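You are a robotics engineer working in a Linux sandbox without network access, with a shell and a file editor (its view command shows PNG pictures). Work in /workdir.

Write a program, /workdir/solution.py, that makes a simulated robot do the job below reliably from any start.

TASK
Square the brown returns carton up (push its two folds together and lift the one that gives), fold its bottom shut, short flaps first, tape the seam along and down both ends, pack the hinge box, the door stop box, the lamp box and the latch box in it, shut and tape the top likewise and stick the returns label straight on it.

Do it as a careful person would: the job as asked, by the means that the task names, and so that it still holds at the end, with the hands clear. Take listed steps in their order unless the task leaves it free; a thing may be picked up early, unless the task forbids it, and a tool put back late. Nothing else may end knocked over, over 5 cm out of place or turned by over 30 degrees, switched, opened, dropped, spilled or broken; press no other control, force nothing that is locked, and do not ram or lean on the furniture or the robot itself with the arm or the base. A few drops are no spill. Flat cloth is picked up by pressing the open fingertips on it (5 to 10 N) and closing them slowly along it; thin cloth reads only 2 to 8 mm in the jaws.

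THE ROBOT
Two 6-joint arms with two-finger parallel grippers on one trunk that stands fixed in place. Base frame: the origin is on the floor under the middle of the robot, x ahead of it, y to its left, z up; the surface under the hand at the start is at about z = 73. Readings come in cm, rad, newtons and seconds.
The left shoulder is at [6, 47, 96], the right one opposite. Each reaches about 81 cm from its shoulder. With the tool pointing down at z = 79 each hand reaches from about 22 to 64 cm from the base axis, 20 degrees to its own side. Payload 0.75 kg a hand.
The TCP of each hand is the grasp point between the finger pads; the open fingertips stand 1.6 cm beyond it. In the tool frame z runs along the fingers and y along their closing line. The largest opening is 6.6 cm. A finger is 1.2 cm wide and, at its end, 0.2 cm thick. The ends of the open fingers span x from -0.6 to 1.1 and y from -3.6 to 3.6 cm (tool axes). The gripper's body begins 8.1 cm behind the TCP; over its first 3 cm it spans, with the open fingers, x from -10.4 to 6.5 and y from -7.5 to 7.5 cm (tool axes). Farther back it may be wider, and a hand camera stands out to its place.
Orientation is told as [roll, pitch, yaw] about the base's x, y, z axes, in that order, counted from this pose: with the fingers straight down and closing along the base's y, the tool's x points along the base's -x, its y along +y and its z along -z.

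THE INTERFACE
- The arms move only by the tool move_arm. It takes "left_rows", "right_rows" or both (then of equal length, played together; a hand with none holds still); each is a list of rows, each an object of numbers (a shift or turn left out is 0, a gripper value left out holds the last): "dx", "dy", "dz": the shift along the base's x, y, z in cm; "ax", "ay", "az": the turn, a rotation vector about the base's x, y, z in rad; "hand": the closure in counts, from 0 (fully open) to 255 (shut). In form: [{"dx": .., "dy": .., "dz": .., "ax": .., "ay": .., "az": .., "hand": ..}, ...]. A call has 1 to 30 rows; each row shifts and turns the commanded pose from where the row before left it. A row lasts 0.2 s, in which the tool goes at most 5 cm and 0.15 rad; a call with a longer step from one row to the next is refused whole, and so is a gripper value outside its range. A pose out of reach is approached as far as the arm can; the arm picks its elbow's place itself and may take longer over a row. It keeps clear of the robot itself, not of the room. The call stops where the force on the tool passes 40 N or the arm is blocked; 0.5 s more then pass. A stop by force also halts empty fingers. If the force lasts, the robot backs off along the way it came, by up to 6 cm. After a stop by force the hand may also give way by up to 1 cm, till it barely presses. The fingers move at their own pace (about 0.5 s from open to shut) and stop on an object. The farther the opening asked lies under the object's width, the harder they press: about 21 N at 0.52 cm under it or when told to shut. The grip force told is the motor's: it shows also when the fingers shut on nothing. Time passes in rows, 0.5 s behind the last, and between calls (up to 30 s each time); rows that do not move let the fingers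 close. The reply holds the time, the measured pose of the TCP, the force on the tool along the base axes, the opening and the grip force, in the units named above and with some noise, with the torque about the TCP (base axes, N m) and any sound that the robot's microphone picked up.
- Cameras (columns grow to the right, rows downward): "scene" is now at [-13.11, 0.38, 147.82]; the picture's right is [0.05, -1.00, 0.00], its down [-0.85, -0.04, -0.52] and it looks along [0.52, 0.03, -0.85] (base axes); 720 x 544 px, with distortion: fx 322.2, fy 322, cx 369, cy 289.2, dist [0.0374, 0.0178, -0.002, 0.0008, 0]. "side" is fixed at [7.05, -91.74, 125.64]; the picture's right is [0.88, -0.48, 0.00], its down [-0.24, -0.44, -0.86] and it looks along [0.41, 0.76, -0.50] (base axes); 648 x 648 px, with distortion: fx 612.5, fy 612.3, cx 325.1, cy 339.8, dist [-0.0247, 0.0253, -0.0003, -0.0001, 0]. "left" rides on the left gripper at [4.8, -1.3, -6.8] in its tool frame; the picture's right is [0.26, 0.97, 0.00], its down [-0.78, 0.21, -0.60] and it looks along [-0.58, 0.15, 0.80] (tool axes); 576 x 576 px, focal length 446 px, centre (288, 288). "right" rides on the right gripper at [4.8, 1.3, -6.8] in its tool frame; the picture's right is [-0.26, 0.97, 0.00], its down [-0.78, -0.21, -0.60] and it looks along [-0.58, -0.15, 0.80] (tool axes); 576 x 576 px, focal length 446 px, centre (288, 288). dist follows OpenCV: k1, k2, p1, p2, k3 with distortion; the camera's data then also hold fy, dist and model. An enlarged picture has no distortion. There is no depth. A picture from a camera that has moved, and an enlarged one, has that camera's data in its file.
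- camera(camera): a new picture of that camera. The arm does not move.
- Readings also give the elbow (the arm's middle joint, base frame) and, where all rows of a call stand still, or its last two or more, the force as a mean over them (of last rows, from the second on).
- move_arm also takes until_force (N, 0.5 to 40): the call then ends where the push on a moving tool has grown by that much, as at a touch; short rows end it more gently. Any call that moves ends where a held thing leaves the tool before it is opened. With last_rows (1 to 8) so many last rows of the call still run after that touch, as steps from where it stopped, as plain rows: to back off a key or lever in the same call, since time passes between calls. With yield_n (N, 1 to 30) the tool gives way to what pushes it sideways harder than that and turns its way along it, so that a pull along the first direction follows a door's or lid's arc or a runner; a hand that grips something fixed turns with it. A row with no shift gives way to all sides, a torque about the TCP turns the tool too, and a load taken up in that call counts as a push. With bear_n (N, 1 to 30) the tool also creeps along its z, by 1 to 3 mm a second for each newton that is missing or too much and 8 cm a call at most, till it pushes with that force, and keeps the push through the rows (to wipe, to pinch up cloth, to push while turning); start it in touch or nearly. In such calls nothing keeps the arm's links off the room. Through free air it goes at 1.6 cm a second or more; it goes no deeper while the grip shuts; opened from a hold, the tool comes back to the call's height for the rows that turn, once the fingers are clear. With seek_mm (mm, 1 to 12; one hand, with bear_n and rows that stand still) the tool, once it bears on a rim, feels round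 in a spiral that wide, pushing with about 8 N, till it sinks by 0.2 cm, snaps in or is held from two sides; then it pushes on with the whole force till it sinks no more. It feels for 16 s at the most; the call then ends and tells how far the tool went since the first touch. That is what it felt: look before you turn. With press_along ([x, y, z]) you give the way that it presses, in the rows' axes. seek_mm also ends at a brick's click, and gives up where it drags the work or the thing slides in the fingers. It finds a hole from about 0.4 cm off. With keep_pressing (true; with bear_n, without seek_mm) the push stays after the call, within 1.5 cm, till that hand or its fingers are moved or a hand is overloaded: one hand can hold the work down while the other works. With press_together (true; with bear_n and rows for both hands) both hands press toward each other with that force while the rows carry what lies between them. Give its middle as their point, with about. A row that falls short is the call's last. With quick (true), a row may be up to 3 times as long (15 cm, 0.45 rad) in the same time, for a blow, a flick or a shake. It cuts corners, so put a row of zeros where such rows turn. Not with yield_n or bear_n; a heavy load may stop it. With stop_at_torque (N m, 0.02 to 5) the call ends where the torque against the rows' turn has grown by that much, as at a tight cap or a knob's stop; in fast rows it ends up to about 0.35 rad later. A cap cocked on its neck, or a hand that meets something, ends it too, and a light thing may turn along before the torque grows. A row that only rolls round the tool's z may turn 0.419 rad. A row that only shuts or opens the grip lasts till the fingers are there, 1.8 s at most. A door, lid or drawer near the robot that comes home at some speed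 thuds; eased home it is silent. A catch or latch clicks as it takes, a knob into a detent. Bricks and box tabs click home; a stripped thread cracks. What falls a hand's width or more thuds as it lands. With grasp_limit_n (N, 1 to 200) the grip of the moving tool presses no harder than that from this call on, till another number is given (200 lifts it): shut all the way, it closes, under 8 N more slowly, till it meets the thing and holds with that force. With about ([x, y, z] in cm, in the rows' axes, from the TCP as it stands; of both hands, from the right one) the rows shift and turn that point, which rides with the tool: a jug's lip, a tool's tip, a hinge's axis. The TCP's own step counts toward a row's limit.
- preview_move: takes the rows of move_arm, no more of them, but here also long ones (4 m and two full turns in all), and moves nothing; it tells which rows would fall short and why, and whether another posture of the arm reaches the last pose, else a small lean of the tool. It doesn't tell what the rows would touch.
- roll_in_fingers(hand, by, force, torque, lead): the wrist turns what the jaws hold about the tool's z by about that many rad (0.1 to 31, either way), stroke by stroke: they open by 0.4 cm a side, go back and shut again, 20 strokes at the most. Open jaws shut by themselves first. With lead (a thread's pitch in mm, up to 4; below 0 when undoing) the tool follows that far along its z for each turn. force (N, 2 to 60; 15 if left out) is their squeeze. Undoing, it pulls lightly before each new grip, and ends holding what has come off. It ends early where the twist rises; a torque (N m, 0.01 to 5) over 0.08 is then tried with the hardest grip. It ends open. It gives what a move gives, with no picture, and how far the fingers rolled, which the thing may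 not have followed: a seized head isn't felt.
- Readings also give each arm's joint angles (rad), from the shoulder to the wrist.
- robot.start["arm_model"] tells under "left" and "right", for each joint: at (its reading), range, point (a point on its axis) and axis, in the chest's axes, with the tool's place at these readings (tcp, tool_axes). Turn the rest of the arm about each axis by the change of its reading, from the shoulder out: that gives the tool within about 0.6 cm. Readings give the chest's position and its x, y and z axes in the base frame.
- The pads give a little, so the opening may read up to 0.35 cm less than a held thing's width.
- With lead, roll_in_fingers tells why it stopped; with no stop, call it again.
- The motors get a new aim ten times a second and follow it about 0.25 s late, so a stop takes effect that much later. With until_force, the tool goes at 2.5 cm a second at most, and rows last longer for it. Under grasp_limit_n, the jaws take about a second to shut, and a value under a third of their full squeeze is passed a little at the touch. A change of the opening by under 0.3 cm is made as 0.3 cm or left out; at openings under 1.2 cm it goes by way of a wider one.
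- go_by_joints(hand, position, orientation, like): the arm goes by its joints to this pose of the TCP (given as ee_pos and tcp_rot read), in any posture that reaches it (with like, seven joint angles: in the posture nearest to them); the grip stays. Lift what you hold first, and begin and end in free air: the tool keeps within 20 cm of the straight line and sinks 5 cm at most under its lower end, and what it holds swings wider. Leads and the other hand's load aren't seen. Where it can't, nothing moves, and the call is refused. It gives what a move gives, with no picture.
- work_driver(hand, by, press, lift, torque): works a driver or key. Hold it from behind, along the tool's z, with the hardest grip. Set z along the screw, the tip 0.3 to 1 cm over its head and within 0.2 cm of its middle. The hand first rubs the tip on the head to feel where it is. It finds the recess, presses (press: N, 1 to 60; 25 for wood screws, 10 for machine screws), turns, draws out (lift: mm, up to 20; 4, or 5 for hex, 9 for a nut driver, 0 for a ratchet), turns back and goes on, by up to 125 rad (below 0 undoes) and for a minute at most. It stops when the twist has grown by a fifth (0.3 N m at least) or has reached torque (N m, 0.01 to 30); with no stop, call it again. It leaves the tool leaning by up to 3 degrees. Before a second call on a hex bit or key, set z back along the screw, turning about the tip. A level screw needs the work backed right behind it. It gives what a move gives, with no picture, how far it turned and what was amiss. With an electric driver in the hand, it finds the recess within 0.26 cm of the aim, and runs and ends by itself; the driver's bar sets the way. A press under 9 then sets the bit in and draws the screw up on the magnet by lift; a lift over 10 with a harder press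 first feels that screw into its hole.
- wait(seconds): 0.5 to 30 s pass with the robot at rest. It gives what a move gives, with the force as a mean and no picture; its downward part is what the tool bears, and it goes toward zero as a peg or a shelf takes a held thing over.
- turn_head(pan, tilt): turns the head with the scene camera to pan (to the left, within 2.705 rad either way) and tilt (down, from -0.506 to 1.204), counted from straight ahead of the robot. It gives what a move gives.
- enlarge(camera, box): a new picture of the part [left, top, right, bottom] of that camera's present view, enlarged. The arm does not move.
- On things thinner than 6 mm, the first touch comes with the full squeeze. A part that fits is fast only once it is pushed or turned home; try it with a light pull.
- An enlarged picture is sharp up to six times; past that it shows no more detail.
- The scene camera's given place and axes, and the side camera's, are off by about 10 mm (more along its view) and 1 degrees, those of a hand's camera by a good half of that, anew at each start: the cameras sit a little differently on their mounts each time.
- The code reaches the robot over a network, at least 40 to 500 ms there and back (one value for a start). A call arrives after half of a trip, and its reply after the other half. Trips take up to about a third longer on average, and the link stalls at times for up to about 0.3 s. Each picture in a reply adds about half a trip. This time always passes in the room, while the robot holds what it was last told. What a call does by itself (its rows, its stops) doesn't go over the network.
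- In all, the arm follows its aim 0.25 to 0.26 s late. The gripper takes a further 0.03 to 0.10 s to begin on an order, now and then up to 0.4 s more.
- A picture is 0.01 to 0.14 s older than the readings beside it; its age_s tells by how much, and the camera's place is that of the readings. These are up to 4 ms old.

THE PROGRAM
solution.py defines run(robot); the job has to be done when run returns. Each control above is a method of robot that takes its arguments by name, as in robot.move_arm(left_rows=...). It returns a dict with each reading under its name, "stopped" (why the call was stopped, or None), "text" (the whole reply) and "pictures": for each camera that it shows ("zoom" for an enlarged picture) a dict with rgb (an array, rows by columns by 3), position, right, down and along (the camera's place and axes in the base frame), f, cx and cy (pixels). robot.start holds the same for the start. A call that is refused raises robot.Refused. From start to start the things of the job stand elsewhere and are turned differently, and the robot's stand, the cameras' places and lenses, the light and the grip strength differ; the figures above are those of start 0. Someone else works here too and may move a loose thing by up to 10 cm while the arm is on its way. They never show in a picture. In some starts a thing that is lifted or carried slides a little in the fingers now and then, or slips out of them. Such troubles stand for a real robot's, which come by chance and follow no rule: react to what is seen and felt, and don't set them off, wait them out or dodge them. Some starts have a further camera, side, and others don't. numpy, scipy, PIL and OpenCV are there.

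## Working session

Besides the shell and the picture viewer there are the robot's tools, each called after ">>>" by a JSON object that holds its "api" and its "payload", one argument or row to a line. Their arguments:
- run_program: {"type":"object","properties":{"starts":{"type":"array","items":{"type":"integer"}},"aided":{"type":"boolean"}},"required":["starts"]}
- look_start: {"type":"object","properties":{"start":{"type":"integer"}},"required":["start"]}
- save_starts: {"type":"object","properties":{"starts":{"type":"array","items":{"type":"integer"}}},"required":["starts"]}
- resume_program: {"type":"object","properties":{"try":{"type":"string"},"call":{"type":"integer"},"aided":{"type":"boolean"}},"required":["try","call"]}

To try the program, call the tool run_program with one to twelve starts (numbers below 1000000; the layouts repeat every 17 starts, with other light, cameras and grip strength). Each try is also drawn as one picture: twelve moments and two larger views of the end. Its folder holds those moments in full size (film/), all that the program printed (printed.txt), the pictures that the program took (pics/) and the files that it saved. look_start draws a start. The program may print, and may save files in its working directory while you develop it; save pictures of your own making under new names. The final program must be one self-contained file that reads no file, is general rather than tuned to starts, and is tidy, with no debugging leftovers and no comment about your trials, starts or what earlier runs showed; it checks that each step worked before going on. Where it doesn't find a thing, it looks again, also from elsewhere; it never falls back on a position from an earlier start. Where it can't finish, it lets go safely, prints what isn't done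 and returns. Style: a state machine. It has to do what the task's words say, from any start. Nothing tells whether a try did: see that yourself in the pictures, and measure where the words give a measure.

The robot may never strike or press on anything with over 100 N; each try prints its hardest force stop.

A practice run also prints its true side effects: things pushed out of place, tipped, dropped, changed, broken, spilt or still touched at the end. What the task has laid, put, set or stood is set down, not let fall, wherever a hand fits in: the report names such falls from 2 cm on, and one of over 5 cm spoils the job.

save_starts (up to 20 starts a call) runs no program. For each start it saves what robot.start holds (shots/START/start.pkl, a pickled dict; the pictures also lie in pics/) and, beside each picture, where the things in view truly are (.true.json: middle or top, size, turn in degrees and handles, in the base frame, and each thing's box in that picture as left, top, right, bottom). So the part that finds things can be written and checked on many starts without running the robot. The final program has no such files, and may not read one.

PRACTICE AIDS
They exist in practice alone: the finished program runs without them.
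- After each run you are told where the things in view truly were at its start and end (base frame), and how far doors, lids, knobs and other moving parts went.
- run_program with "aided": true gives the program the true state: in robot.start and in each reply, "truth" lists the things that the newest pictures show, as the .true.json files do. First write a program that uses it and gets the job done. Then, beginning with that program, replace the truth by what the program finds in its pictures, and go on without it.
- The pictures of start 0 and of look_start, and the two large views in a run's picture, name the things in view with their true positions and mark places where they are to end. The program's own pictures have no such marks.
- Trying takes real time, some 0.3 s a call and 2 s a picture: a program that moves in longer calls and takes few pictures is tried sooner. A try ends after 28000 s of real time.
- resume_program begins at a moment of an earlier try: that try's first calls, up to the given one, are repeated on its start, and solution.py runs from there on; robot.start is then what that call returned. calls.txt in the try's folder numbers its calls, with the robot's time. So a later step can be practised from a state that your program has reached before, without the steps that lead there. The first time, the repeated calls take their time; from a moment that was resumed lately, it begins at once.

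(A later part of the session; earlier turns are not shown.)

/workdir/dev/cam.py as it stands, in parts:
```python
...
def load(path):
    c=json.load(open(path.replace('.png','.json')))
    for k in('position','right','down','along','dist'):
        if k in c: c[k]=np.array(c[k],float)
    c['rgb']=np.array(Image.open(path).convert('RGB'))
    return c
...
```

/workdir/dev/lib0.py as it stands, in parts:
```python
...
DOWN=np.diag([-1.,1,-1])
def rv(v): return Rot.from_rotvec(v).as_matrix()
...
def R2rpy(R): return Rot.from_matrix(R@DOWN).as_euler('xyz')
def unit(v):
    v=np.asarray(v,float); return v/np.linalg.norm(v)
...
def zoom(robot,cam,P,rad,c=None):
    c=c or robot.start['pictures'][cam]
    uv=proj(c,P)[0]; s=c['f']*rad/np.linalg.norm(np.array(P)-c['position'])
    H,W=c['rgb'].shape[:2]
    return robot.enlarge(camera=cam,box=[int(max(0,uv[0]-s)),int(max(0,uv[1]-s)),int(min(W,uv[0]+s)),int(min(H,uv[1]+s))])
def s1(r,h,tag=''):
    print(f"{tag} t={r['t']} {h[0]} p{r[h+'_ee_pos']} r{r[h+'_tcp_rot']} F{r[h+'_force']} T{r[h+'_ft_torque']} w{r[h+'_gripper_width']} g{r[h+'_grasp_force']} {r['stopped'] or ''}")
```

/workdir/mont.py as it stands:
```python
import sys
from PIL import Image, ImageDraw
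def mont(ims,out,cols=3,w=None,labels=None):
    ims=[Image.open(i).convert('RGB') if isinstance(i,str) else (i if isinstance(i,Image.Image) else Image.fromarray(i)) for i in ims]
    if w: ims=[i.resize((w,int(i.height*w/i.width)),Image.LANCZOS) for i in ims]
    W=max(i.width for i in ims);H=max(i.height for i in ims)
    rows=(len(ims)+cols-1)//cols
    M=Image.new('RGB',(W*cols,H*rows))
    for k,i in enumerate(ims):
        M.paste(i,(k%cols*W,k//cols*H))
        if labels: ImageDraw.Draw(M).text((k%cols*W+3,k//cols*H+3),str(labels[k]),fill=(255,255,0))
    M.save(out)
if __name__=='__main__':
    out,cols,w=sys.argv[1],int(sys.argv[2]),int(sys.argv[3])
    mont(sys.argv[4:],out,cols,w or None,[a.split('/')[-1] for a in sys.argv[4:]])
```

View /workdir/v/a.png

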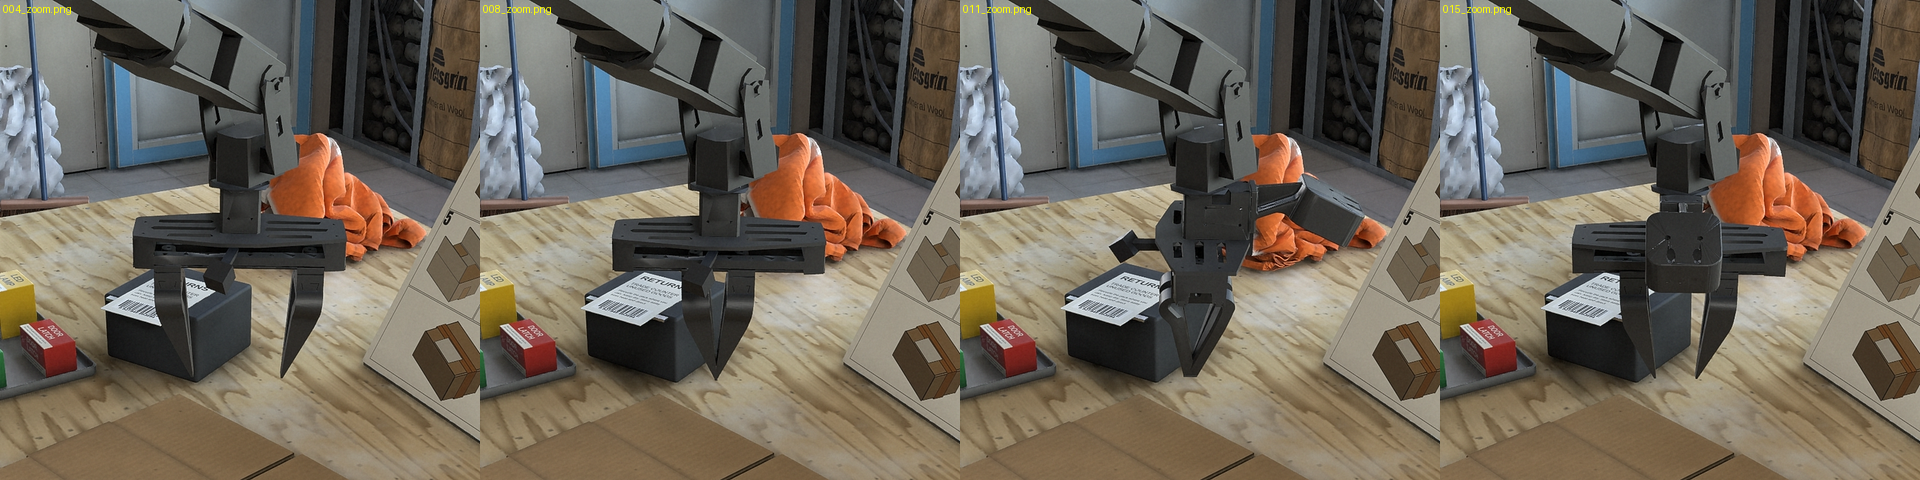

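```bash
cd /workdir; grep -h "lies on" runs/004_start0/printed.txt | cut -c100-; cat >> dev/lib0.py <<'E'
SH={'left':np.array([6,47,96.]),'right':np.array([6,-47,96.])}
QLO=np.array([-3.05,-1.81,0.035,-3.05,-1.83,-3.05]);QHI=np.array([3.05,1.22,3.10,3.05,2.19,3.05])
def Rz(a): return rv([0,0,a])
def Ry(a): return rv([0,a,0])
def Rx(a): return rv([a,0,0])
def fk(h,q):
    s=1 if h=='right' else -1
    A=Rz(s*q[0])@Ry(q[1]); e=SH[h]+A@[6,0,30.]
    B=A@Ry(q[2]); w=e+B@[0,0,30.]
    R=B@Rz(s*q[3])@Ry(q[4])@Rz(s*q[5])
    return w+20*R[:,2],R,e,w
def ik(h,p,R):
    s=1 if h=='right' else -1
    w=np.asarray(p)-20*R[:,2]-SH[h]; d=np.linalg.norm(w); L=30.594
    if d>L+30-0.02: return []
    q1=np.arctan2(w[1],w[0]); el=np.arctan2(np.hypot(w[0],w[1]),w[2])
    q2=el-np.arccos(np.clip((L*L+d*d-900)/(2*L*d),-1,1))-0.1974
    q3=np.pi-np.arccos(np.clip((L*L+900-d*d)/(2*L*30),-1,1))+0.1974
    M=(Rz(q1)@Ry(q2+q3)).T@R
    out=[]
    for sg in(1,-1):
        q5=sg*np.arccos(np.clip(M[2,2],-1,1))
        q4=np.arctan2(sg*M[1,2],sg*M[0,2]); q6=np.arctan2(sg*M[2,1],-sg*M[2,0])
        q=np.array([s*q1,q2,q3,s*q4,q5,s*q6])
        if (q>QLO).all() and (q<QHI).all(): out.append(q)
    return out
def q6(r,h): return np.delete(np.array(r[h+'_joint angles']),2)
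def frame(z,y):
    z=unit(z); y=np.asarray(y,float); y=unit(y-z*(y@z)); return np.stack([np.cross(y,z),y,z],1)
def lg(R): return Rot.from_matrix(R).as_rotvec()
class Bot:
    def __init__(s,robot):
        s.robot=robot; r=robot.start
        if 'left_ee_pos' not in r: r=robot.wait(seconds=0.5)
        s.r=r; s.cmd={h:pose(r,h) for h in SH}; s.side=None; s.verbose=True
    def pose(s,h): return pose(s.r,h)
    def rows(s,h,way,v,w):
        p,R=s.cmd[h]; out=[]
        for p1,R1 in way:
            p1=p if p1 is None else np.asarray(p1,float); R1=R if R1 is None else R1
            a=lg(R1@R.T); n=max(1,int(np.ceil(max(np.linalg.norm(p1-p)/v,np.linalg.norm(a)/w)-1e-6)))
            out.append((p1-p,a,n)); p,R=p1,R1
        return out
    def move(s,left=None,right=None,v=2.5,w=0.1,tag='',still=0,**kw):
        ways={h:x for h,x in(('left',left),('right',right)) if x is not None}
        ways={h:([x] if isinstance(x,tuple) else x) for h,x in ways.items()}
        seg={h:s.rows(h,x,v,w) for h,x in ways.items()}
        m=max(len(x) for x in seg.values()); rows={h:[] for h in seg}
        for i in range(m):
            n=max(x[i][2] for x in seg.values() if i<len(x))
            for h,x in seg.items():
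                d,a=(x[i][0],x[i][1]) if i<len(x) else (np.zeros(3),np.zeros(3))
                rows[h]+=[np.r_[d/n,a/n]]*n
        for h in rows: rows[h]+=[np.zeros(6)]*still
        N=len(next(iter(rows.values())))
        for i in range(0,N,30):
            s.r=s.robot.move_arm(**{h+'_rows':[dict(zip(('dx','dy','dz','ax','ay','az'),map(float,x))) for x in rr[i:i+30]] for h,rr in rows.items()},**kw)
            for h,rr in rows.items():
                p,R=s.cmd[h]
                for x in rr[i:i+30]: p=p+x[:3]; R=rv(x[3:])@R
                s.cmd[h]=(p,R)
                if s.r['stopped'] or 'bear_n' in kw or 'yield_n' in kw: s.cmd[h]=s.pose(h)
            if s.r['stopped']: break
        if s.verbose:
            for h in rows: s1(s.r,h,tag)
            ex=[l for l in s.r['text'].split('\n') if not l.startswith(('t:','left_','right_','chest','head','left joints','right joints','stopped'))]
            if ex: print('    !',ex)
        return s.r['stopped']
    def by(s,h,d,**kw): return s.move(**{h:(s.cmd[h][0]+np.asarray(d,float),None)},**kw)
    def go(s,h,p,R,q=None,tag='go'):
        kw={} if q is None else {'like':[float(x) for x in np.insert(q,2,0)]}
        s.r=s.robot.go_by_joints(hand=h,position=[float(x) for x in p],orientation=[float(x) for x in R2rpy(R)],**kw)
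        s.cmd[h]=(np.array(p,float),R)
        if s.r['stopped']: s.cmd[h]=s.pose(h)
        if s.verbose: s1(s.r,h,tag)
    def grip(s,h,c,n=1,**kw):
        s.r=s.robot.move_arm(**{h+'_rows':[{'hand':c}]*n},**kw)
        if s.verbose: s1(s.r,h,'grip')
    def wait(s,t=0.5): s.r=s.robot.wait(seconds=t)
    def snap(s,P=None,rad=20,cam='side'):
        if P is None: return s.robot.camera(camera=cam)
        if cam=='side':
            if s.side is None: s.side=s.robot.start.get('pictures',{}).get('side') or s.robot.camera(camera='side')['pictures']['side']
            c=s.side
        else:
            if getattr(s,'scene',None) is None: s.scene=s.robot.camera(camera='scene')['pictures']['scene']
            c=s.scene
        return zoom(s.robot,cam,P,rad,c)
def tr(r,names=None):
    T={t['name'].replace('brown returns carton','C'):t for t in r.get('truth',[])}
    out=[]
    for n,t in T.items():
        if names and not any(k in n for k in names): continue
        if 'moves' in t: out.append(f"{n[2:]}:{t['now']:.0f}")
        elif 'inside' not in n: out.append(f"{n}:{t['centre']} y{t['yaw']} t{t['tilt']} z{t['foot_top_z']} {t.get('handles','')}")
    print('   T',' | '.join(out)); return T
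E
python3 - <<'E'
exec(open('/workdir/dev/lib0.py').read())
s=pickle.load(open('/workdir/shots/0/start.pkl','rb'))
for h in SH:
    p,R,e,w=fk(h,q6(s,h)); print(p,R2rpy(R),pose(s,h)[0],s[h+'_tcp_rot'],ik(h,*pose(s,h)),q6(s,h))
print(fk('right',np.array([-0.101, 0.819, 1.077, -0.178, 1.37, 2.129]))[0],R2rpy(fk('right',np.array([-0.101, 0.819, 1.077, -0.178, 1.37, 2.129]))[1]))
E
```

```text
1] w0.0 g16.6 stopped in row 15 (right hand): the force on the tool changed by as much as was asked; the commanded pose now lies on the row's line, as far along as the tool got
[ 34.95   5.02 101.14] [ 0.02  0.01 -0.  ] [ 34.93   5.02 101.2 ] [0.021, 0.014, -0.006] [array([ 0.97,  0.59,  0.86, -0.  ,  1.72,  0.96])] [0.97 0.59 0.86 0.   1.72 0.96]
[ 35.9  -21.3   98.96] [-0.02  0.02  0.  ] [ 35.88 -21.33  99.08] [-0.014, 0.016, 0.005] [array([ 0.71,  0.15,  1.61, -0.  ,  1.4 ,  0.7 ])] [0.71 0.15 1.61 0.   1.4  0.7 ]
[ 57.44 -55.7   82.97] [-0.02 -0.21 -2.18]
```

```bash
cd /workdir; cat > dev/e1.py <<'E'
def run(robot):
    b=Bot(robot); h='right'
    G=Rz(np.radians(17)); o=np.array([34.8,-68.9,75.9]); u,v,w=G.T
    b.go('left',[35,30,105],DOWN)
    for al,uu in((90,4),(45,4.5)):
        a=np.radians(al); z=np.cos(a)*u-np.sin(a)*w
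        R=frame(z,v); p=o+uu*u+[0,0,-0.3]
        b.go(h,p-10*z,R)
        b.move(right=(p,R),v=1.5,still=2,tag='at')
        b.grip(h,255,3)
        tr(b.snap(o+8*u,16),['gun'])
        for i in range(3):
            b.by(h,[0,0,2],v=0.5,still=3,tag='lift')
            tr(b.r,['gun'])
        tr(b.snap(o+8*u+[0,0,6],18),['gun'])
        b.move(right=(p,R),v=0.5,still=2,tag='down')
        b.grip(h,0,3)
        b.move(right=(p-10*z,R))
        tr(b.snap(o+8*u+[0,0,6],18),['gun'])
E
cat > last.sh <<'E'
#!/bin/bash
# last.sh [cols] [width]: print log of the newest run and montage its pictures
D=$(ls -d runs/* | tail -1); echo $D; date
[ -z "$Q" ] && cut -c1-${W:-260} $D/printed.txt
F=$(ls $D/pics/*.png | grep -v '/000_'); [ -n "$F" ] && python3 mont.py v/a.png ${1:-4} ${2:-480} $F
E
chmod +x last.sh; cat dev/lib0.py dev/e1.py > solution.py
```

```text
(no output)
```

>>> {"api": "run_program", "payload": {
  "starts": [0],
  "aided": true
}}

```text
start 0: the program ran to its end; ended at 41 s after 25 calls; force stops 0; side effects: none; picture: runs/005_start0/film.png
truly, at the start (base frame, cm): brown returns carton middle [37.9, -21.5, 73.2], turned -76.0 degrees; hinge box middle [30.6, 16.3, 74.9], turned -87.0 degrees; brown returns carton inside top [33.5, -22.6, 81.8], turned -76.0 degrees; door stop box middle [31.1, 6.1, 75.4], turned -87.0 degrees; lamp box middle [38.4, 16.7, 76.3], turned -87.0 degrees; latch box middle [39.1, 6.6, 75.1], turned -87.0 degrees; returns label middle [50.4, 1.5, 80.5], turned -61.0 degrees; brown returns carton left wall middle [37.0, -18.1, 73.9], turned to 2.0 degrees (shut 90.0, open 0.0); brown returns carton left bottom flap middle [28.3, -20.2, 73.9], turned to 0.0 degrees (shut 90.0, open 0.0); brown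 returns carton front bottom flap middle [28.8, -23.7, 73.2], turned to 0.0 degrees (shut 90.0, open 0.0); brown returns carton left top flap middle [45.8, -16.0, 73.9], turned to 0.0 degrees (shut 90.0, open 0.0); brown returns carton front top flap middle [47.0, -19.3, 73.2], turned to 0.0 degrees (shut 90.0, open 0.0); spares tray middle [34.9, 11.3, 73.6], turned -87.0 degrees; label feeder middle [52.7, 2.8, 76.7], turned -61.0 degrees; brown returns carton back wall middle [41.9, -38.1, 74.2], turned to 178.0 degrees (shut 90.0, open 0.0); brown returns carton back bottom flap middle [32.7, -40.3, 74.2], turned to 0.0 degrees (shut 90.0, open 0.0)
truly, at the end (base frame, cm): brown returns carton middle [37.9, -21.5, 73.2], turned -76.0 degrees; hinge box middle [30.6, 16.3, 74.9], turned -87.0 degrees; brown returns carton inside top [33.5, -22.6, 81.8], turned -76.0 degrees; door stop box middle [31.1, 6.1, 75.4], turned -87.0 degrees; lamp box middle [38.4, 16.7, 76.3], turned -87.0 degrees; latch box middle [39.1, 6.6, 75.1], turned -87.0 degrees; returns label middle [50.4, 1.5, 80.5], turned -61.0 degrees; blue tape gun middle [42.9, -63.4, 75.9], turned 23.0 degrees; brown returns carton right bottom flap middle [33.9, -43.6, 73.5], turned to -0.0 degrees (shut 90.0, open 0.0); brown returns carton back bottom flap middle [32.7, -40.3, 74.2], turned to 0.0 degrees (shut 90.0, open 0.0); brown returns carton right wall middle [42.7, -41.5, 73.5], turned to 2.0 degrees (shut 90.0, open 0.0); brown returns carton back wall middle [41.9, -38.1, 74.2], turned to 178.0 degrees (shut 90.0, open 0.0); spares tray middle [34.9, 11.3, 73.6], turned -87.0 degrees; brown returns carton right top flap middle [51.4, -39.4, 73.5], turned to -0.0 degrees (shut 90.0,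 open 0.0); brown returns carton back top flap middle [51.0, -35.8, 74.2], turned to 0.0 degrees (shut 90.0, open 0.0); label feeder middle [52.7, 2.8, 76.7], turned -61.0 degrees
truly, parts that move: brown returns carton left wall turns from 90 (shut) to 0 (open) degrees: 2 at the start, 2 to 2 on the way, 2 at the end; brown returns carton left bottom flap turns from 90 (shut) to 0 (open) degrees: 0 at the start, 0 to 0 on the way, 0 at the end; brown returns carton front bottom flap turns from 90 (shut) to 0 (open) degrees: 0 at the start, 0 to 0 on the way, 0 at the end; brown returns carton left top flap turns from 90 (shut) to 0 (open) degrees: 0 at the start, 0 to 0 on the way, 0 at the end; brown returns carton front top flap turns from 90 (shut) to 0 (open) degrees: 0 at the start, 0 to 0 on the way, 0 at the end; brown returns carton back wall turns from 90 (shut) to 0 (open) degrees: 178 at the start, 178 to 178 on the way, 178 at the end; brown returns carton back bottom flap turns from 90 (shut) to 0 (open) degrees: 0 at the start, 0 to 0 on the way, 0 at the end; brown returns carton back top flap turns from 90 (shut) to 0 (open) degrees: 0 at the start, 0 to 0 on the way, 0 at the end
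blue tape gun:[42.7, -63.9, 76.5] y17.0 t3 z[72.7, 80.4] [[34.3, -68.2, 77.0]]
lift t=12.1 r p[37.61, -67.04, 77.99] r[0.035, 0.031, 0.295] F[0.2, 1.2, -7.0] T[-0.19, 0.03, -0.08] w2.18 g20.7 
   T blue tape gun:[42.5, -63.6, 77.8] y18.0 t8 z[72.5, 83.0] [[34.2, -68.1, 79.1]]
lift t=14.1 r p[37.66, -67.1, 79.88] r[0.035, 0.031, 0.295] F[-0.2, 1.1, -6.8] T[-0.13, 0.03, -0.04] w2.18 g21.5 
   T blue tape gun:[42.5, -63.6, 79.1] y19.0 t13 z[72.7, 85.6] [[34.5, -68.2, 81.3]]
   T blue tape gun:[42.5, -63.6, 79.1] y19.0 t13 z[72.7, 85.6] [[34.5, -68.2, 81.3]]
down t=17.6 r p[38.48, -67.57, 75.37] r[0.005, 0.005, 0.297] F[1.4, -0.7, 4.1] T[0.17, 0.24, -0.02] w2.18 g21.1 
grip t=19.8 r p[38.52, -67.57, 75.37] r[0.005, 0.004, 0.295] F[1.3, -0.5, 0.3] T[0.03, 0.08, -0.02] w6.6 g0.0 
 t=21.2 r p[37.92, -67.31, 84.2] r[0.028, 0.026, 0.293] F[-0.9, 1.5, -3.7] T[-0.04, -0.02, -0.04] w6.6 g0.0 
   T blue tape gun:[43.3, -64.3, 75.9] y17.0 t0 z[73.0, 78.8] [[34.9, -68.8, 75.9]]
go t=23.5 r p[32.3, -69.45, 82.26] r[0.019, -0.78, 0.288] F[1.0, -3.7, -0.7] T[0.08, -0.03, 0.06] w6.6 g0.1 
at t=25.9 r p[38.46, -67.11, 75.14] r[0.024, -0.777, 0.274] F[-3.7, 2.2, 4.6] T[0.05, -0.03, -0.01] w6.6 g0.0 
grip t=27.5 r p[38.51, -67.21, 75.13] r[0.017, -0.773, 0.285] F[-2.9, 3.8, 3.4] T[-0.3, 0.27, -0.14] w2.26 g21.1 
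   T blue tape gun:[43.0, -63.6, 75.9] y22.0 t0 z[73.0, 78.8] [[35.0, -68.8, 75.9]]
lift t=29.6 r p[38.46, -67.25, 76.12] r[0.028, -0.763, 0.281] F[1.7, -3.9, -11.0] T[-0.17, 0.18, 0.06] w2.26 g21.0 
   T blue tape gun:[43.0, -63.6, 76.9] y23.0 t1 z[73.7, 80.0] [[35.0, -68.8, 76.9]]
lift t=31.6 r p[38.51, -67.33, 78.21] r[0.025, -0.761, 0.281] F[2.6, -4.1, -9.9] T[-0.32, 0.28, -0.04] w2.26 g21.0 
   T blue tape gun:[43.0, -63.7, 78.9] y23.0 t1 z[75.7, 82.1] [[35.1, -68.9, 79.0]]
lift t=33.6 r p[38.53, -67.35, 80.14] r[0.026, -0.759, 0.286] F[3.6, -3.0, -10.3] T[-0.34, 0.29, -0.07] w2.26 g21.1 
   T blue tape gun:[43.0, -63.7, 80.8] y23.0 t1 z[77.6, 84.0] [[35.1, -68.9, 81.0]]
   T blue tape gun:[43.0, -63.7, 80.8] y23.0 t1 z[77.6, 84.0] [[35.1, -68.9, 81.0]]
down t=37.2 r p[38.47, -66.96, 75.13] r[0.023, -0.77, 0.284] F[-3.9, 4.3, 3.5] T[-0.13, 0.31, 0.0] w2.26 g21.0 
grip t=39.4 r p[38.46, -66.98, 75.12] r[0.025, -0.768, 0.283] F[-0.1, 0.6, 0.8] T[0.1, -0.01, 0.02] w6.56 g0.0 
 t=40.8 r p[32.23, -69.49, 81.97] r[0.019, -0.778, 0.288] F[2.1, -3.7, -4.0] T[-0.08, 0.02, -0.02] w6.56 g0.0 
   T blue tape gun:[42.9, -63.4, 75.9] y23.0 t0 z[73.0, 78.8] [[35.0, -68.6, 75.9]]
```

```bash
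cd /workdir; ./last.sh 3 500
```

```text
runs/005_start0
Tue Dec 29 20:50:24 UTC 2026
go t=1.8 l p[35.09, 29.8, 104.21] r[0.012, 0.023, -0.003] F[4.9, -3.5, 1.5] T[0.03, 0.08, 0.06] w6.6 g0.0 
go t=4.0 r p[38.63, -67.6, 85.37] r[0.003, 0.002, 0.293] F[1.6, -0.8, 1.9] T[0.05, 0.05, -0.1] w6.6 g0.1 
at t=6.4 r p[38.43, -67.38, 75.36] r[0.003, 0.0, 0.296] F[1.8, -0.4, 2.0] T[0.07, 0.04, -0.1] w6.6 g0.0 
grip t=8.0 r p[38.24, -67.31, 75.21] r[0.011, 0.007, 0.297] F[0.4, 0.6, 4.5] T[0.15, 0.21, -0.04] w2.24 g20.8 
   T blue tape gun:[43.2, -64.3, 75.9] y15.0 t0 z[73.0, 78.8] [[34.6, -68.4, 75.9]]
lift t=10.1 r p[37.8, -67.12, 76.19] r[0.028, 0.025, 0.295] F[1.3, -0.1, -6.6] T[-0.16, -0.14, -0.1] w2.18 g21.0 
   T blue tape gun:[42.7, -63.9, 76.5] y17.0 t3 z[72.7, 80.4] [[34.3, -68.2, 77.0]]
lift t=12.1 r p[37.61, -67.04, 77.99] r[0.035, 0.031, 0.295] F[0.2, 1.2, -7.0] T[-0.19, 0.03, -0.08] w2.18 g20.7 
   T blue tape gun:[42.5, -63.6, 77.8] y18.0 t8 z[72.5, 83.0] [[34.2, -68.1, 79.1]]
lift t=14.1 r p[37.66, -67.1, 79.88] r[0.035, 0.031, 0.295] F[-0.2, 1.1, -6.8] T[-0.13, 0.03, -0.04] w2.18 g21.5 
   T blue tape gun:[42.5, -63.6, 79.1] y19.0 t13 z[72.7, 85.6] [[34.5, -68.2, 81.3]]
   T blue tape gun:[42.5, -63.6, 79.1] y19.0 t13 z[72.7, 85.6] [[34.5, -68.2, 81.3]]
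down t=17.6 r p[38.48, -67.57, 75.37] r[0.005, 0.005, 0.297] F[1.4, -0.7, 4.1] T[0.17, 0.24, -0.02] w2.18 g21.1 
grip t=19.8 r p[38.52, -67.57, 75.37] r[0.005, 0.004, 0.295] F[1.3, -0.5, 0.3] T[0.03, 0.08, -0.02] w6.6 g0.0 
 t=21.2 r p[37.92, -67.31, 84.2] r[0.028, 0.026, 0.293] F[-0.9, 1.5, -3.7] T[-0.04, -0.02, -0.04] w6.6 g0.0 
   T blue tape gun:[43.3, -64.3, 75.9] y17.0 t0 z[73.0, 78.8] [[34.9, -68.8, 75.9]]
go t=23.5 r p[32.3, -69.45, 82.26] r[0.019, -0.78, 0.288] F[1.0, -3.7, -0.7] T[0.08, -0.03, 0.06] w6.6 g0.1 
at t=25.9 r p[38.46, -67.11, 75.14] r[0.024, -0.777, 0.274] F[-3.7, 2.2, 4.6] T[0.05, -0.03, -0.01] w6.6 g0.0 
grip t=27.5 r p[38.51, -67.21, 75.13] r[0.017, -0.773, 0.285] F[-2.9, 3.8, 3.4] T[-0.3, 0.27, -0.14] w2.26 g21.1 
   T blue tape gun:[43.0, -63.6, 75.9] y22.0 t0 z[73.0, 78.8] [[35.0, -68.8, 75.9]]
lift t=29.6 r p[38.46, -67.25, 76.12] r[0.028, -0.763, 0.281] F[1.7, -3.9, -11.0] T[-0.17, 0.18, 0.06] w2.26 g21.0 
   T blue tape gun:[43.0, -63.6, 76.9] y23.0 t1 z[73.7, 80.0] [[35.0, -68.8, 76.9]]
lift t=31.6 r p[38.51, -67.33, 78.21] r[0.025, -0.761, 0.281] F[2.6, -4.1, -9.9] T[-0.32, 0.28, -0.04] w2.26 g21.0 
   T blue tape gun:[43.0, -63.7, 78.9] y23.0 t1 z[75.7, 82.1] [[35.1, -68.9, 79.0]]
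lift t=33.6 r p[38.53, -67.35, 80.14] r[0.026, -0.759, 0.286] F[3.6, -3.0, -10.3] T[-0.34, 0.29, -0.07] w2.26 g21.1 
   T blue tape gun:[43.0, -63.7, 80.8] y23.0 t1 z[77.6, 84.0] [[35.1, -68.9, 81.0]]
   T blue tape gun:[43.0, -63.7, 80.8] y23.0 t1 z[77.6, 84.0] [[35.1, -68.9, 81.0]]
down t=37.2 r p[38.47, -66.96, 75.13] r[0.023, -0.77, 0.284] F[-3.9, 4.3, 3.5] T[-0.13, 0.31, 0.0] w2.26 g21.0 
grip t=39.4 r p[38.46, -66.98, 75.12] r[0.025, -0.768, 0.283] F[-0.1, 0.6, 0.8] T[0.1, -0.01, 0.02] w6.56 g0.0 
 t=40.8 r p[32.23, -69.49, 81.97] r[0.019, -0.778, 0.288] F[2.1, -3.7, -4.0] T[-0.08, 0.02, -0.02] w6.56 g0.0 
   T blue tape gun:[42.9, -63.4, 75.9] y23.0 t0 z[73.0, 78.8] [[35.0, -68.6, 75.9]]
```

View /workdir/v/a.png

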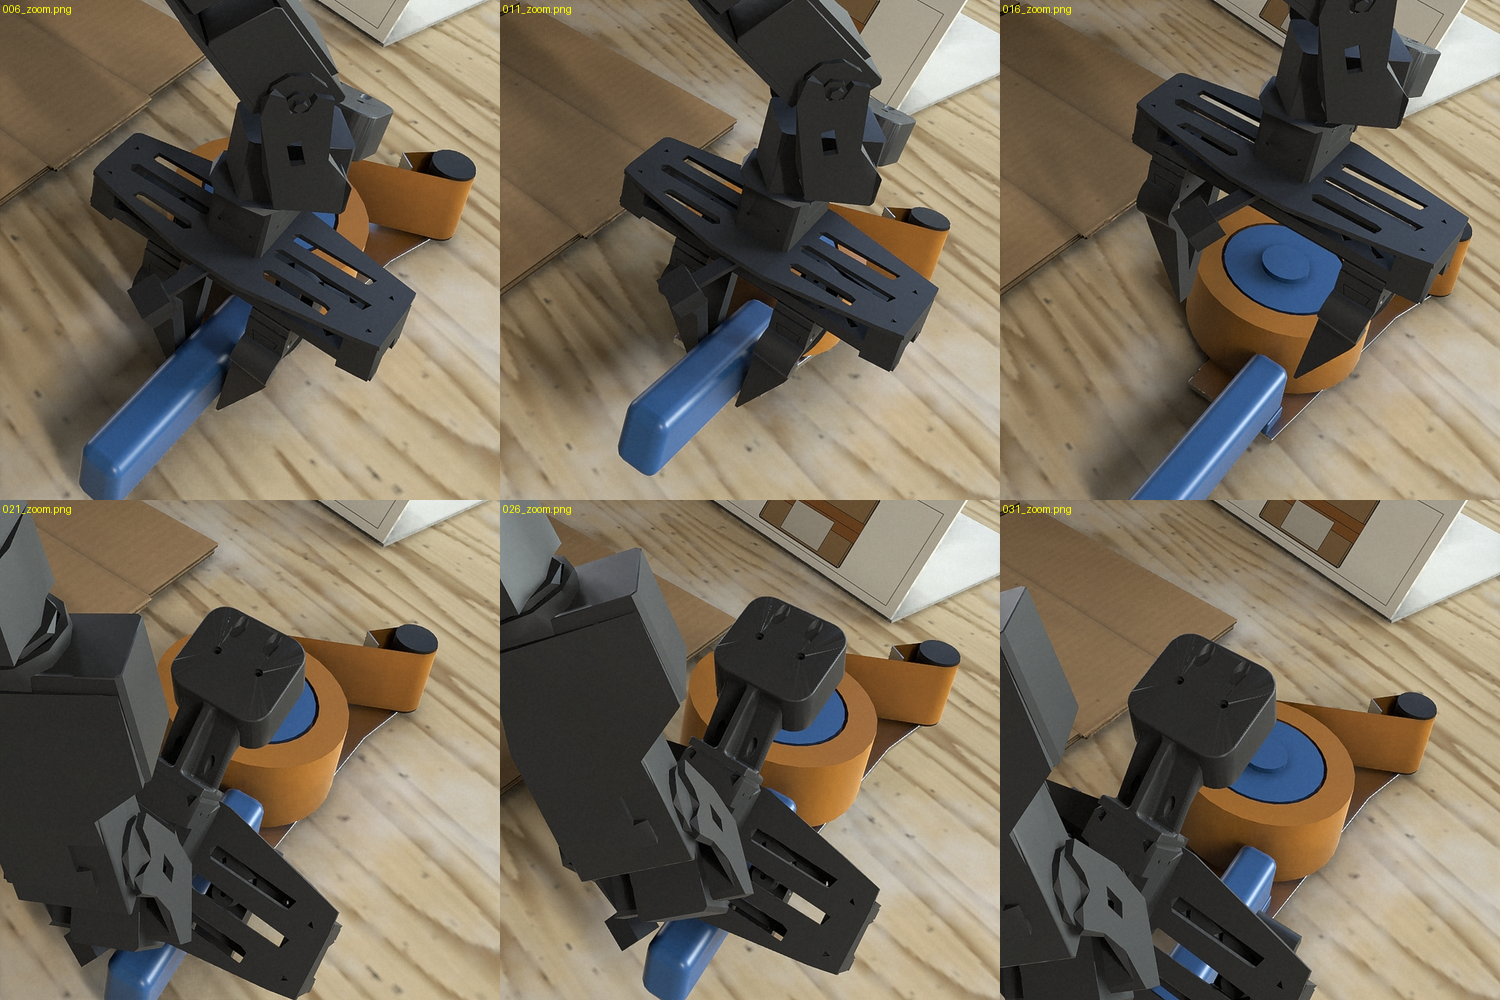

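```bash
cd /workdir; cat >> dev/lib0.py <<'E'
_log=open('log.txt','w')
def print(*a,**k):
    _log.write(' '.join(map(str,a))+'\n'); _log.flush()
X,Y,Z=np.eye(3)
ROLLER=np.array([23.5,-2.7,0])
def gun_R(d,th):
    th=np.radians(th); d=unit(d); u=np.cos(th)*d-np.sin(th)*Z; w=np.cross(Z,d); return np.stack([u,np.cross(w,u),w],1)
def gun_tool(c,G,al,tcp=(4.5,0,-0.7)):
    a=np.radians(al); u,v,w=G.T
    return np.asarray(c)+G@(np.array(tcp)-ROLLER),frame(np.cos(a)*u-np.sin(a)*w,v)
E
sed -i 's/cut -c1-${W:-260} $D\/printed.txt/cut -c1-${W:-200} $(find $D -name log.txt)/' last.sh
cat > dev/e1.py <<'E'
def run(robot):
    b=Bot(robot); h='right'
    G=Rz(np.radians(17)); o=np.array([34.8,-68.9,75.9]); u,v,w=G.T
    b.go('left',[35,30,105],DOWN)
    al=60
    p,R=gun_tool(o+G@ROLLER,G,al,(4.8,0,-0.4)); z=R[:,2]
    b.go(h,p-10*z,R)
    b.move(right=(p,R),v=1.5,still=2,tag='at')
    b.grip(h,255,3)
    b.by(h,[0,0,6],v=0.5,still=1,tag='lift')
    tr(b.snap(cam='right'),['gun'])
    b.by(h,[0,0,20],v=1.5,tag='lift')
    d=-X; c=np.array([50,-27,82.])
    P=lambda c,th: gun_tool(c,gun_R(d,th),al)
    print(ik(h,*P(c,105)))
    b.move(right=P(c,105),v=1.5,w=0.06,still=2,tag='up')
    tr(b.snap(c+[0,0,10],22),['gun']); b.snap(cam='right')
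    b.move(right=P(c-[0,0,9],105),v=0.4,until_force=6,tag='touch')
    b.by(h,[0,0,-0.3],still=2,tag='press')
    tr(b.snap([48,-27,76],8),['gun'])
    for i in range(4):
        b.by(h,d*4,v=0.4,still=0,tag='drag')
    tr(b.snap([42,-27,78],18),['gun','carton'])
    b.by(h,[0,0,5],v=0.4,tag='raise')
    tr(b.snap([42,-27,78],18),['gun','carton']);b.snap(cam='right')
E
cat dev/lib0.py dev/e1.py > solution.py
```

```text
(no output)
```

>>> {"api": "run_program", "payload": {
  "starts": [0],
  "aided": true
}}

```text
start 0: the program ran to its end; ended at 44 s after 22 calls; force stops 0; side effects: returns gun is still touched; picture: runs/006_start0/film.png
truly, at the start (base frame, cm): brown returns carton middle [37.9, -21.5, 73.2], turned -76.0 degrees; hinge box middle [30.6, 16.3, 74.9], turned -87.0 degrees; brown returns carton inside top [33.5, -22.6, 81.8], turned -76.0 degrees; door stop box middle [31.1, 6.1, 75.4], turned -87.0 degrees; lamp box middle [38.4, 16.7, 76.3], turned -87.0 degrees; latch box middle [39.1, 6.6, 75.1], turned -87.0 degrees; returns label middle [50.4, 1.5, 80.5], turned -61.0 degrees; brown returns carton left wall middle [37.0, -18.1, 73.9], turned to 2.0 degrees (shut 90.0, open 0.0); brown returns carton left bottom flap middle [28.3, -20.2, 73.9], turned to 0.0 degrees (shut 90.0, open 0.0); brown returns carton front bottom flap middle [28.8, -23.7, 73.2], turned to 0.0 degrees (shut 90.0, open 0.0); brown returns carton left top flap middle [45.8, -16.0, 73.9], turned to 0.0 degrees (shut 90.0, open 0.0); brown returns carton front top flap middle [47.0, -19.3, 73.2], turned to 0.0 degrees (shut 90.0, open 0.0); spares tray middle [34.9, 11.3, 73.6], turned -87.0 degrees; label feeder middle [52.7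, 2.8, 76.7], turned -61.0 degrees; brown returns carton back wall middle [41.9, -38.1, 74.2], turned to 178.0 degrees (shut 90.0, open 0.0); brown returns carton back bottom flap middle [32.7, -40.3, 74.2], turned to 0.0 degrees (shut 90.0, open 0.0)
truly, at the end (base frame, cm): brown returns carton middle [37.9, -21.5, 73.2], turned -76.0 degrees; hinge box middle [30.6, 16.3, 74.9], turned -87.0 degrees; brown returns carton inside top [33.5, -22.6, 81.8], turned -76.0 degrees; door stop box middle [31.1, 6.1, 75.4], turned -87.0 degrees; lamp box middle [38.4, 16.7, 76.3], turned -87.0 degrees; latch box middle [39.1, 6.6, 75.1], turned -87.0 degrees; returns label middle [50.4, 1.5, 80.5], turned -61.0 degrees; blue tape gun middle [33.9, -27.0, 94.6], turned 17.0 degrees; brown returns carton front bottom flap middle [28.7, -23.7, 73.2], turned to 0.0 degrees (shut 90.0, open 0.0); brown returns carton left bottom flap middle [28.3, -20.2, 73.8], turned to 0.3 degrees (shut 90.0, open 0.0); brown returns carton left wall middle [37.0, -18.1, 73.9], turned to 2.0 degrees (shut 90.0, open 0.0); brown returns carton back bottom flap middle [32.7, -40.3, 74.2], turned to 0.0 degrees (shut 90.0, open 0.0); brown returns carton back wall middle [41.9, -38.1, 74.2], turned to 178.0 degrees (shut 90.0, open 0.0); brown returns carton right bottom flap middle [33.9, -43.6, 73.5], turned to -0.0 degrees (shut 90.0, open 0.0); brown returns carton left top flap middle [45.8, -16.0, 73.9], turned to 0.0 degrees (shut 90.0, open 0.0); brown returns carton front top flap middle [47.0, -19.3, 73.2], turned to 0.0 degrees (shut 90.0, open 0.0)
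truly, parts that move: brown returns carton left wall turns from 90 (shut) to 0 (open) degrees: 2 at the start, 2 to 2 on the way, 2 at the end; brown returns carton left bottom flap turns from 90 (shut) to 0 (open) degrees: 0 at the start, 0 to 0.3 on the way, 0.3 at the end; brown returns carton front bottom flap turns from 90 (shut) to 0 (open) degrees: 0 at the start, 0 to 0 on the way, 0 at the end; brown returns carton left top flap turns from 90 (shut) to 0 (open) degrees: 0 at the start, 0 to 0 on the way, 0 at the end; brown returns carton front top flap turns from 90 (shut) to 0 (open) degrees: 0 at the start, 0 to 0 on the way, 0 at the end; brown returns carton back wall turns from 90 (shut) to 0 (open) degrees: 178 at the start, 178 to 178 on the way, 178 at the end; brown returns carton back bottom flap turns from 90 (shut) to 0 (open) degrees: 0 at the start, 0 to 0 on the way, 0 at the end; brown returns carton back top flap turns from 90 (shut) to 0 (open) degrees: 0 at the start, 0 to 0.5 on the way, 0.4 at the end
```

```bash
cd /workdir; ./last.sh 4 480
```

```text
runs/006_start0
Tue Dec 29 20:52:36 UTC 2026
go t=1.8 l p[35.09, 29.76, 104.25] r[0.014, 0.023, -0.002] F[5.0, -3.6, 1.5] T[0.03, 0.08, 0.06] w6.6 g0.0 
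go t=4.4 r p[34.66, -68.78, 83.94] r[0.005, -0.517, 0.297] F[1.5, -0.7, 3.0] T[0.08, 0.05, 0.01] w6.6 g0.1 
at t=6.8 r p[38.64, -66.92, 74.99] r[0.021, -0.51, 0.281] F[-3.3, 2.7, 3.2] T[0.06, 0.02, 0.0] w6.6 g0.0 
grip t=8.4 r p[38.73, -66.99, 75.02] r[0.016, -0.513, 0.287] F[-3.4, 2.9, 3.6] T[-0.13, 0.04, -0.04] w2.2 g20.8 
lift t=11.8 r p[38.48, -66.87, 79.81] r[0.04, -0.498, 0.279] F[-0.3, 0.0, -9.6] T[-0.26, 0.24, -0.01] w2.18 g21.1 
   T blue tape gun:[42.9, -63.6, 80.0] y18.0 t8 z[74.9, 85.0] [[34.6, -68.0, 81.2]]
lift t=15.3 r p[38.67, -67.37, 99.43] r[0.047, -0.487, 0.278] F[0.0, -1.6, -8.0] T[-0.16, 0.19, 0.06] w2.18 g21.4 
[array([0.09, 0.22, 1.81, 1.19, 1.16, 0.95]), array([ 0.09,  0.22,  1.81, -1.95, -1.16, -2.19])]
up t=24.1 r p[47.46, -26.78, 99.91] r[0.435, 0.981, -1.192] F[-0.9, -0.7, -2.1] T[-0.1, 0.1, 0.12] w2.18 g20.8 
   T blue tape gun:[50.3, -26.9, 95.4] y20.0 t93 z[78.9, 111.9] [[46.6, -27.8, 104.1]]
touch t=28.3 r p[47.6, -26.56, 95.0] r[0.463, 0.996, -1.173] F[-1.7, -0.2, -0.3] T[-0.02, -0.22, -0.02] w2.18 g21.1 stopped in row 17 (right hand): the force on the tool changed by as much as was aske
press t=29.5 r p[47.6, -26.56, 95.0] r[0.463, 0.996, -1.175] F[1.9, 0.6, 2.5] T[-0.08, 0.11, 0.08] w2.18 g20.8 
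   T blue tape gun:[50.5, -26.7, 90.5] y20.0 t94 z[74.0, 107.0] [[46.7, -27.6, 99.2]]
drag t=32.2 r p[43.95, -26.7, 95.01] r[0.464, 0.997, -1.18] F[6.0, -0.7, 1.0] T[-0.06, -0.07, 0.09] w2.18 g20.6 
drag t=34.8 r p[39.85, -26.63, 95.0] r[0.452, 0.996, -1.188] F[7.4, 0.0, -0.7] T[-0.07, 0.07, 0.05] w2.18 g21.0 
drag t=37.4 r p[35.67, -26.74, 94.99] r[0.447, 0.995, -1.192] F[6.3, -1.0, -0.6] T[-0.1, 0.1, 0.04] w2.18 g21.5 
drag t=40.0 r p[31.59, -26.76, 94.88] r[0.438, 0.99, -1.199] F[6.4, -1.2, -3.1] T[-0.12, 0.17, 0.08] w2.18 g20.5 
   T blue tape gun:[34.4, -27.0, 90.5] y17.0 t93 z[74.0, 106.9] [[30.7, -27.7, 99.2]]
raise t=43.3 r p[31.14, -26.76, 99.06] r[0.408, 0.991, -1.222] F[-0.1, 0.4, -8.9] T[0.03, 0.05, -0.1] w2.18 g20.8 
   T blue tape gun:[33.9, -27.0, 94.6] y17.0 t93 z[78.1, 111.0] [[30.4, -27.7, 103.3]]
```

View /workdir/v/a.png

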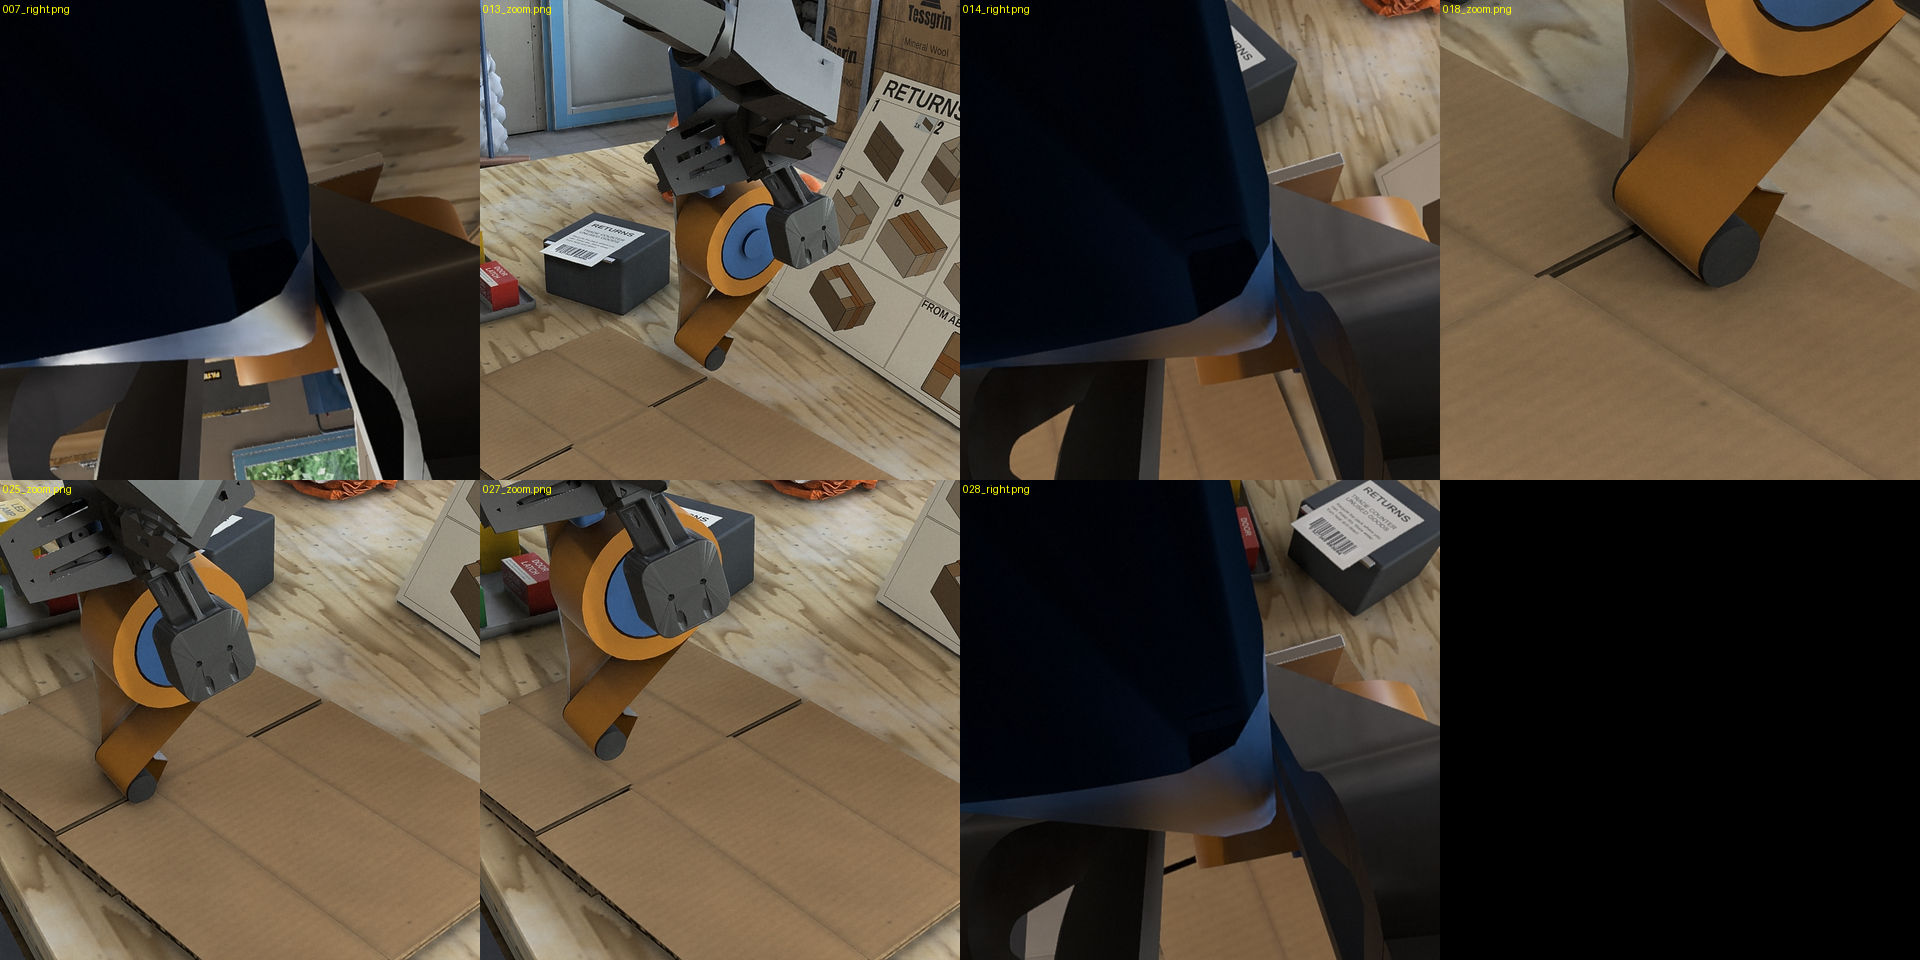

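```bash
cd /workdir; cat runs/006_start0/calls.txt | tr '\n' ';'; cat > dev/e1.py <<'E'
def run(robot):
    b=Bot(robot); h='right'; al=52
    d=-Rz(np.radians(14))@X; c0=np.array([38.,-17.9,82.])
    P=lambda c,th: gun_tool(c,gun_R(d,th),al)
    for th,pr in((90,0.8),(56,0.6),(135,0.6)):
        c=c0
        b.move(right=P(c,th),v=1.5,w=0.06,still=2,tag='up')
        b.move(right=P(c-[0,0,9],th),v=0.4,until_force=6,tag='touch')
        b.by(h,[0,0,-pr],still=4,tag='press')
        tr(b.snap([36,-18,78],12),['gun'])
        for i in range(3):
            b.by(h,d*3,v=0.4,still=0,tag='drag')
        b.by(h,[0,0,5],v=0.4,tag='raise')
        tr(b.snap([34,-18,78],12),['gun'])
E
cat dev/lib0.py dev/e1.py > solution.py
```

```text
1 1.8 s go_by_joints;2 4.4 s go_by_joints;3 6.8 s move_arm;4 8.4 s move_arm;5 11.8 s move_arm;6 11.8 s camera;7 15.3 s move_arm;8 21.9 s move_arm;9 24.1 s move_arm;10 24.1 s enlarge;11 24.3 s camera;12 28.3 s move_arm;13 29.5 s move_arm;14 29.5 s enlarge;15 32.2 s move_arm;16 34.8 s move_arm;17 37.4 s move_arm;18 40.0 s move_arm;19 40.1 s enlarge;20 43.3 s move_arm;21 43.4 s enlarge;22 43.5 s camera;
```

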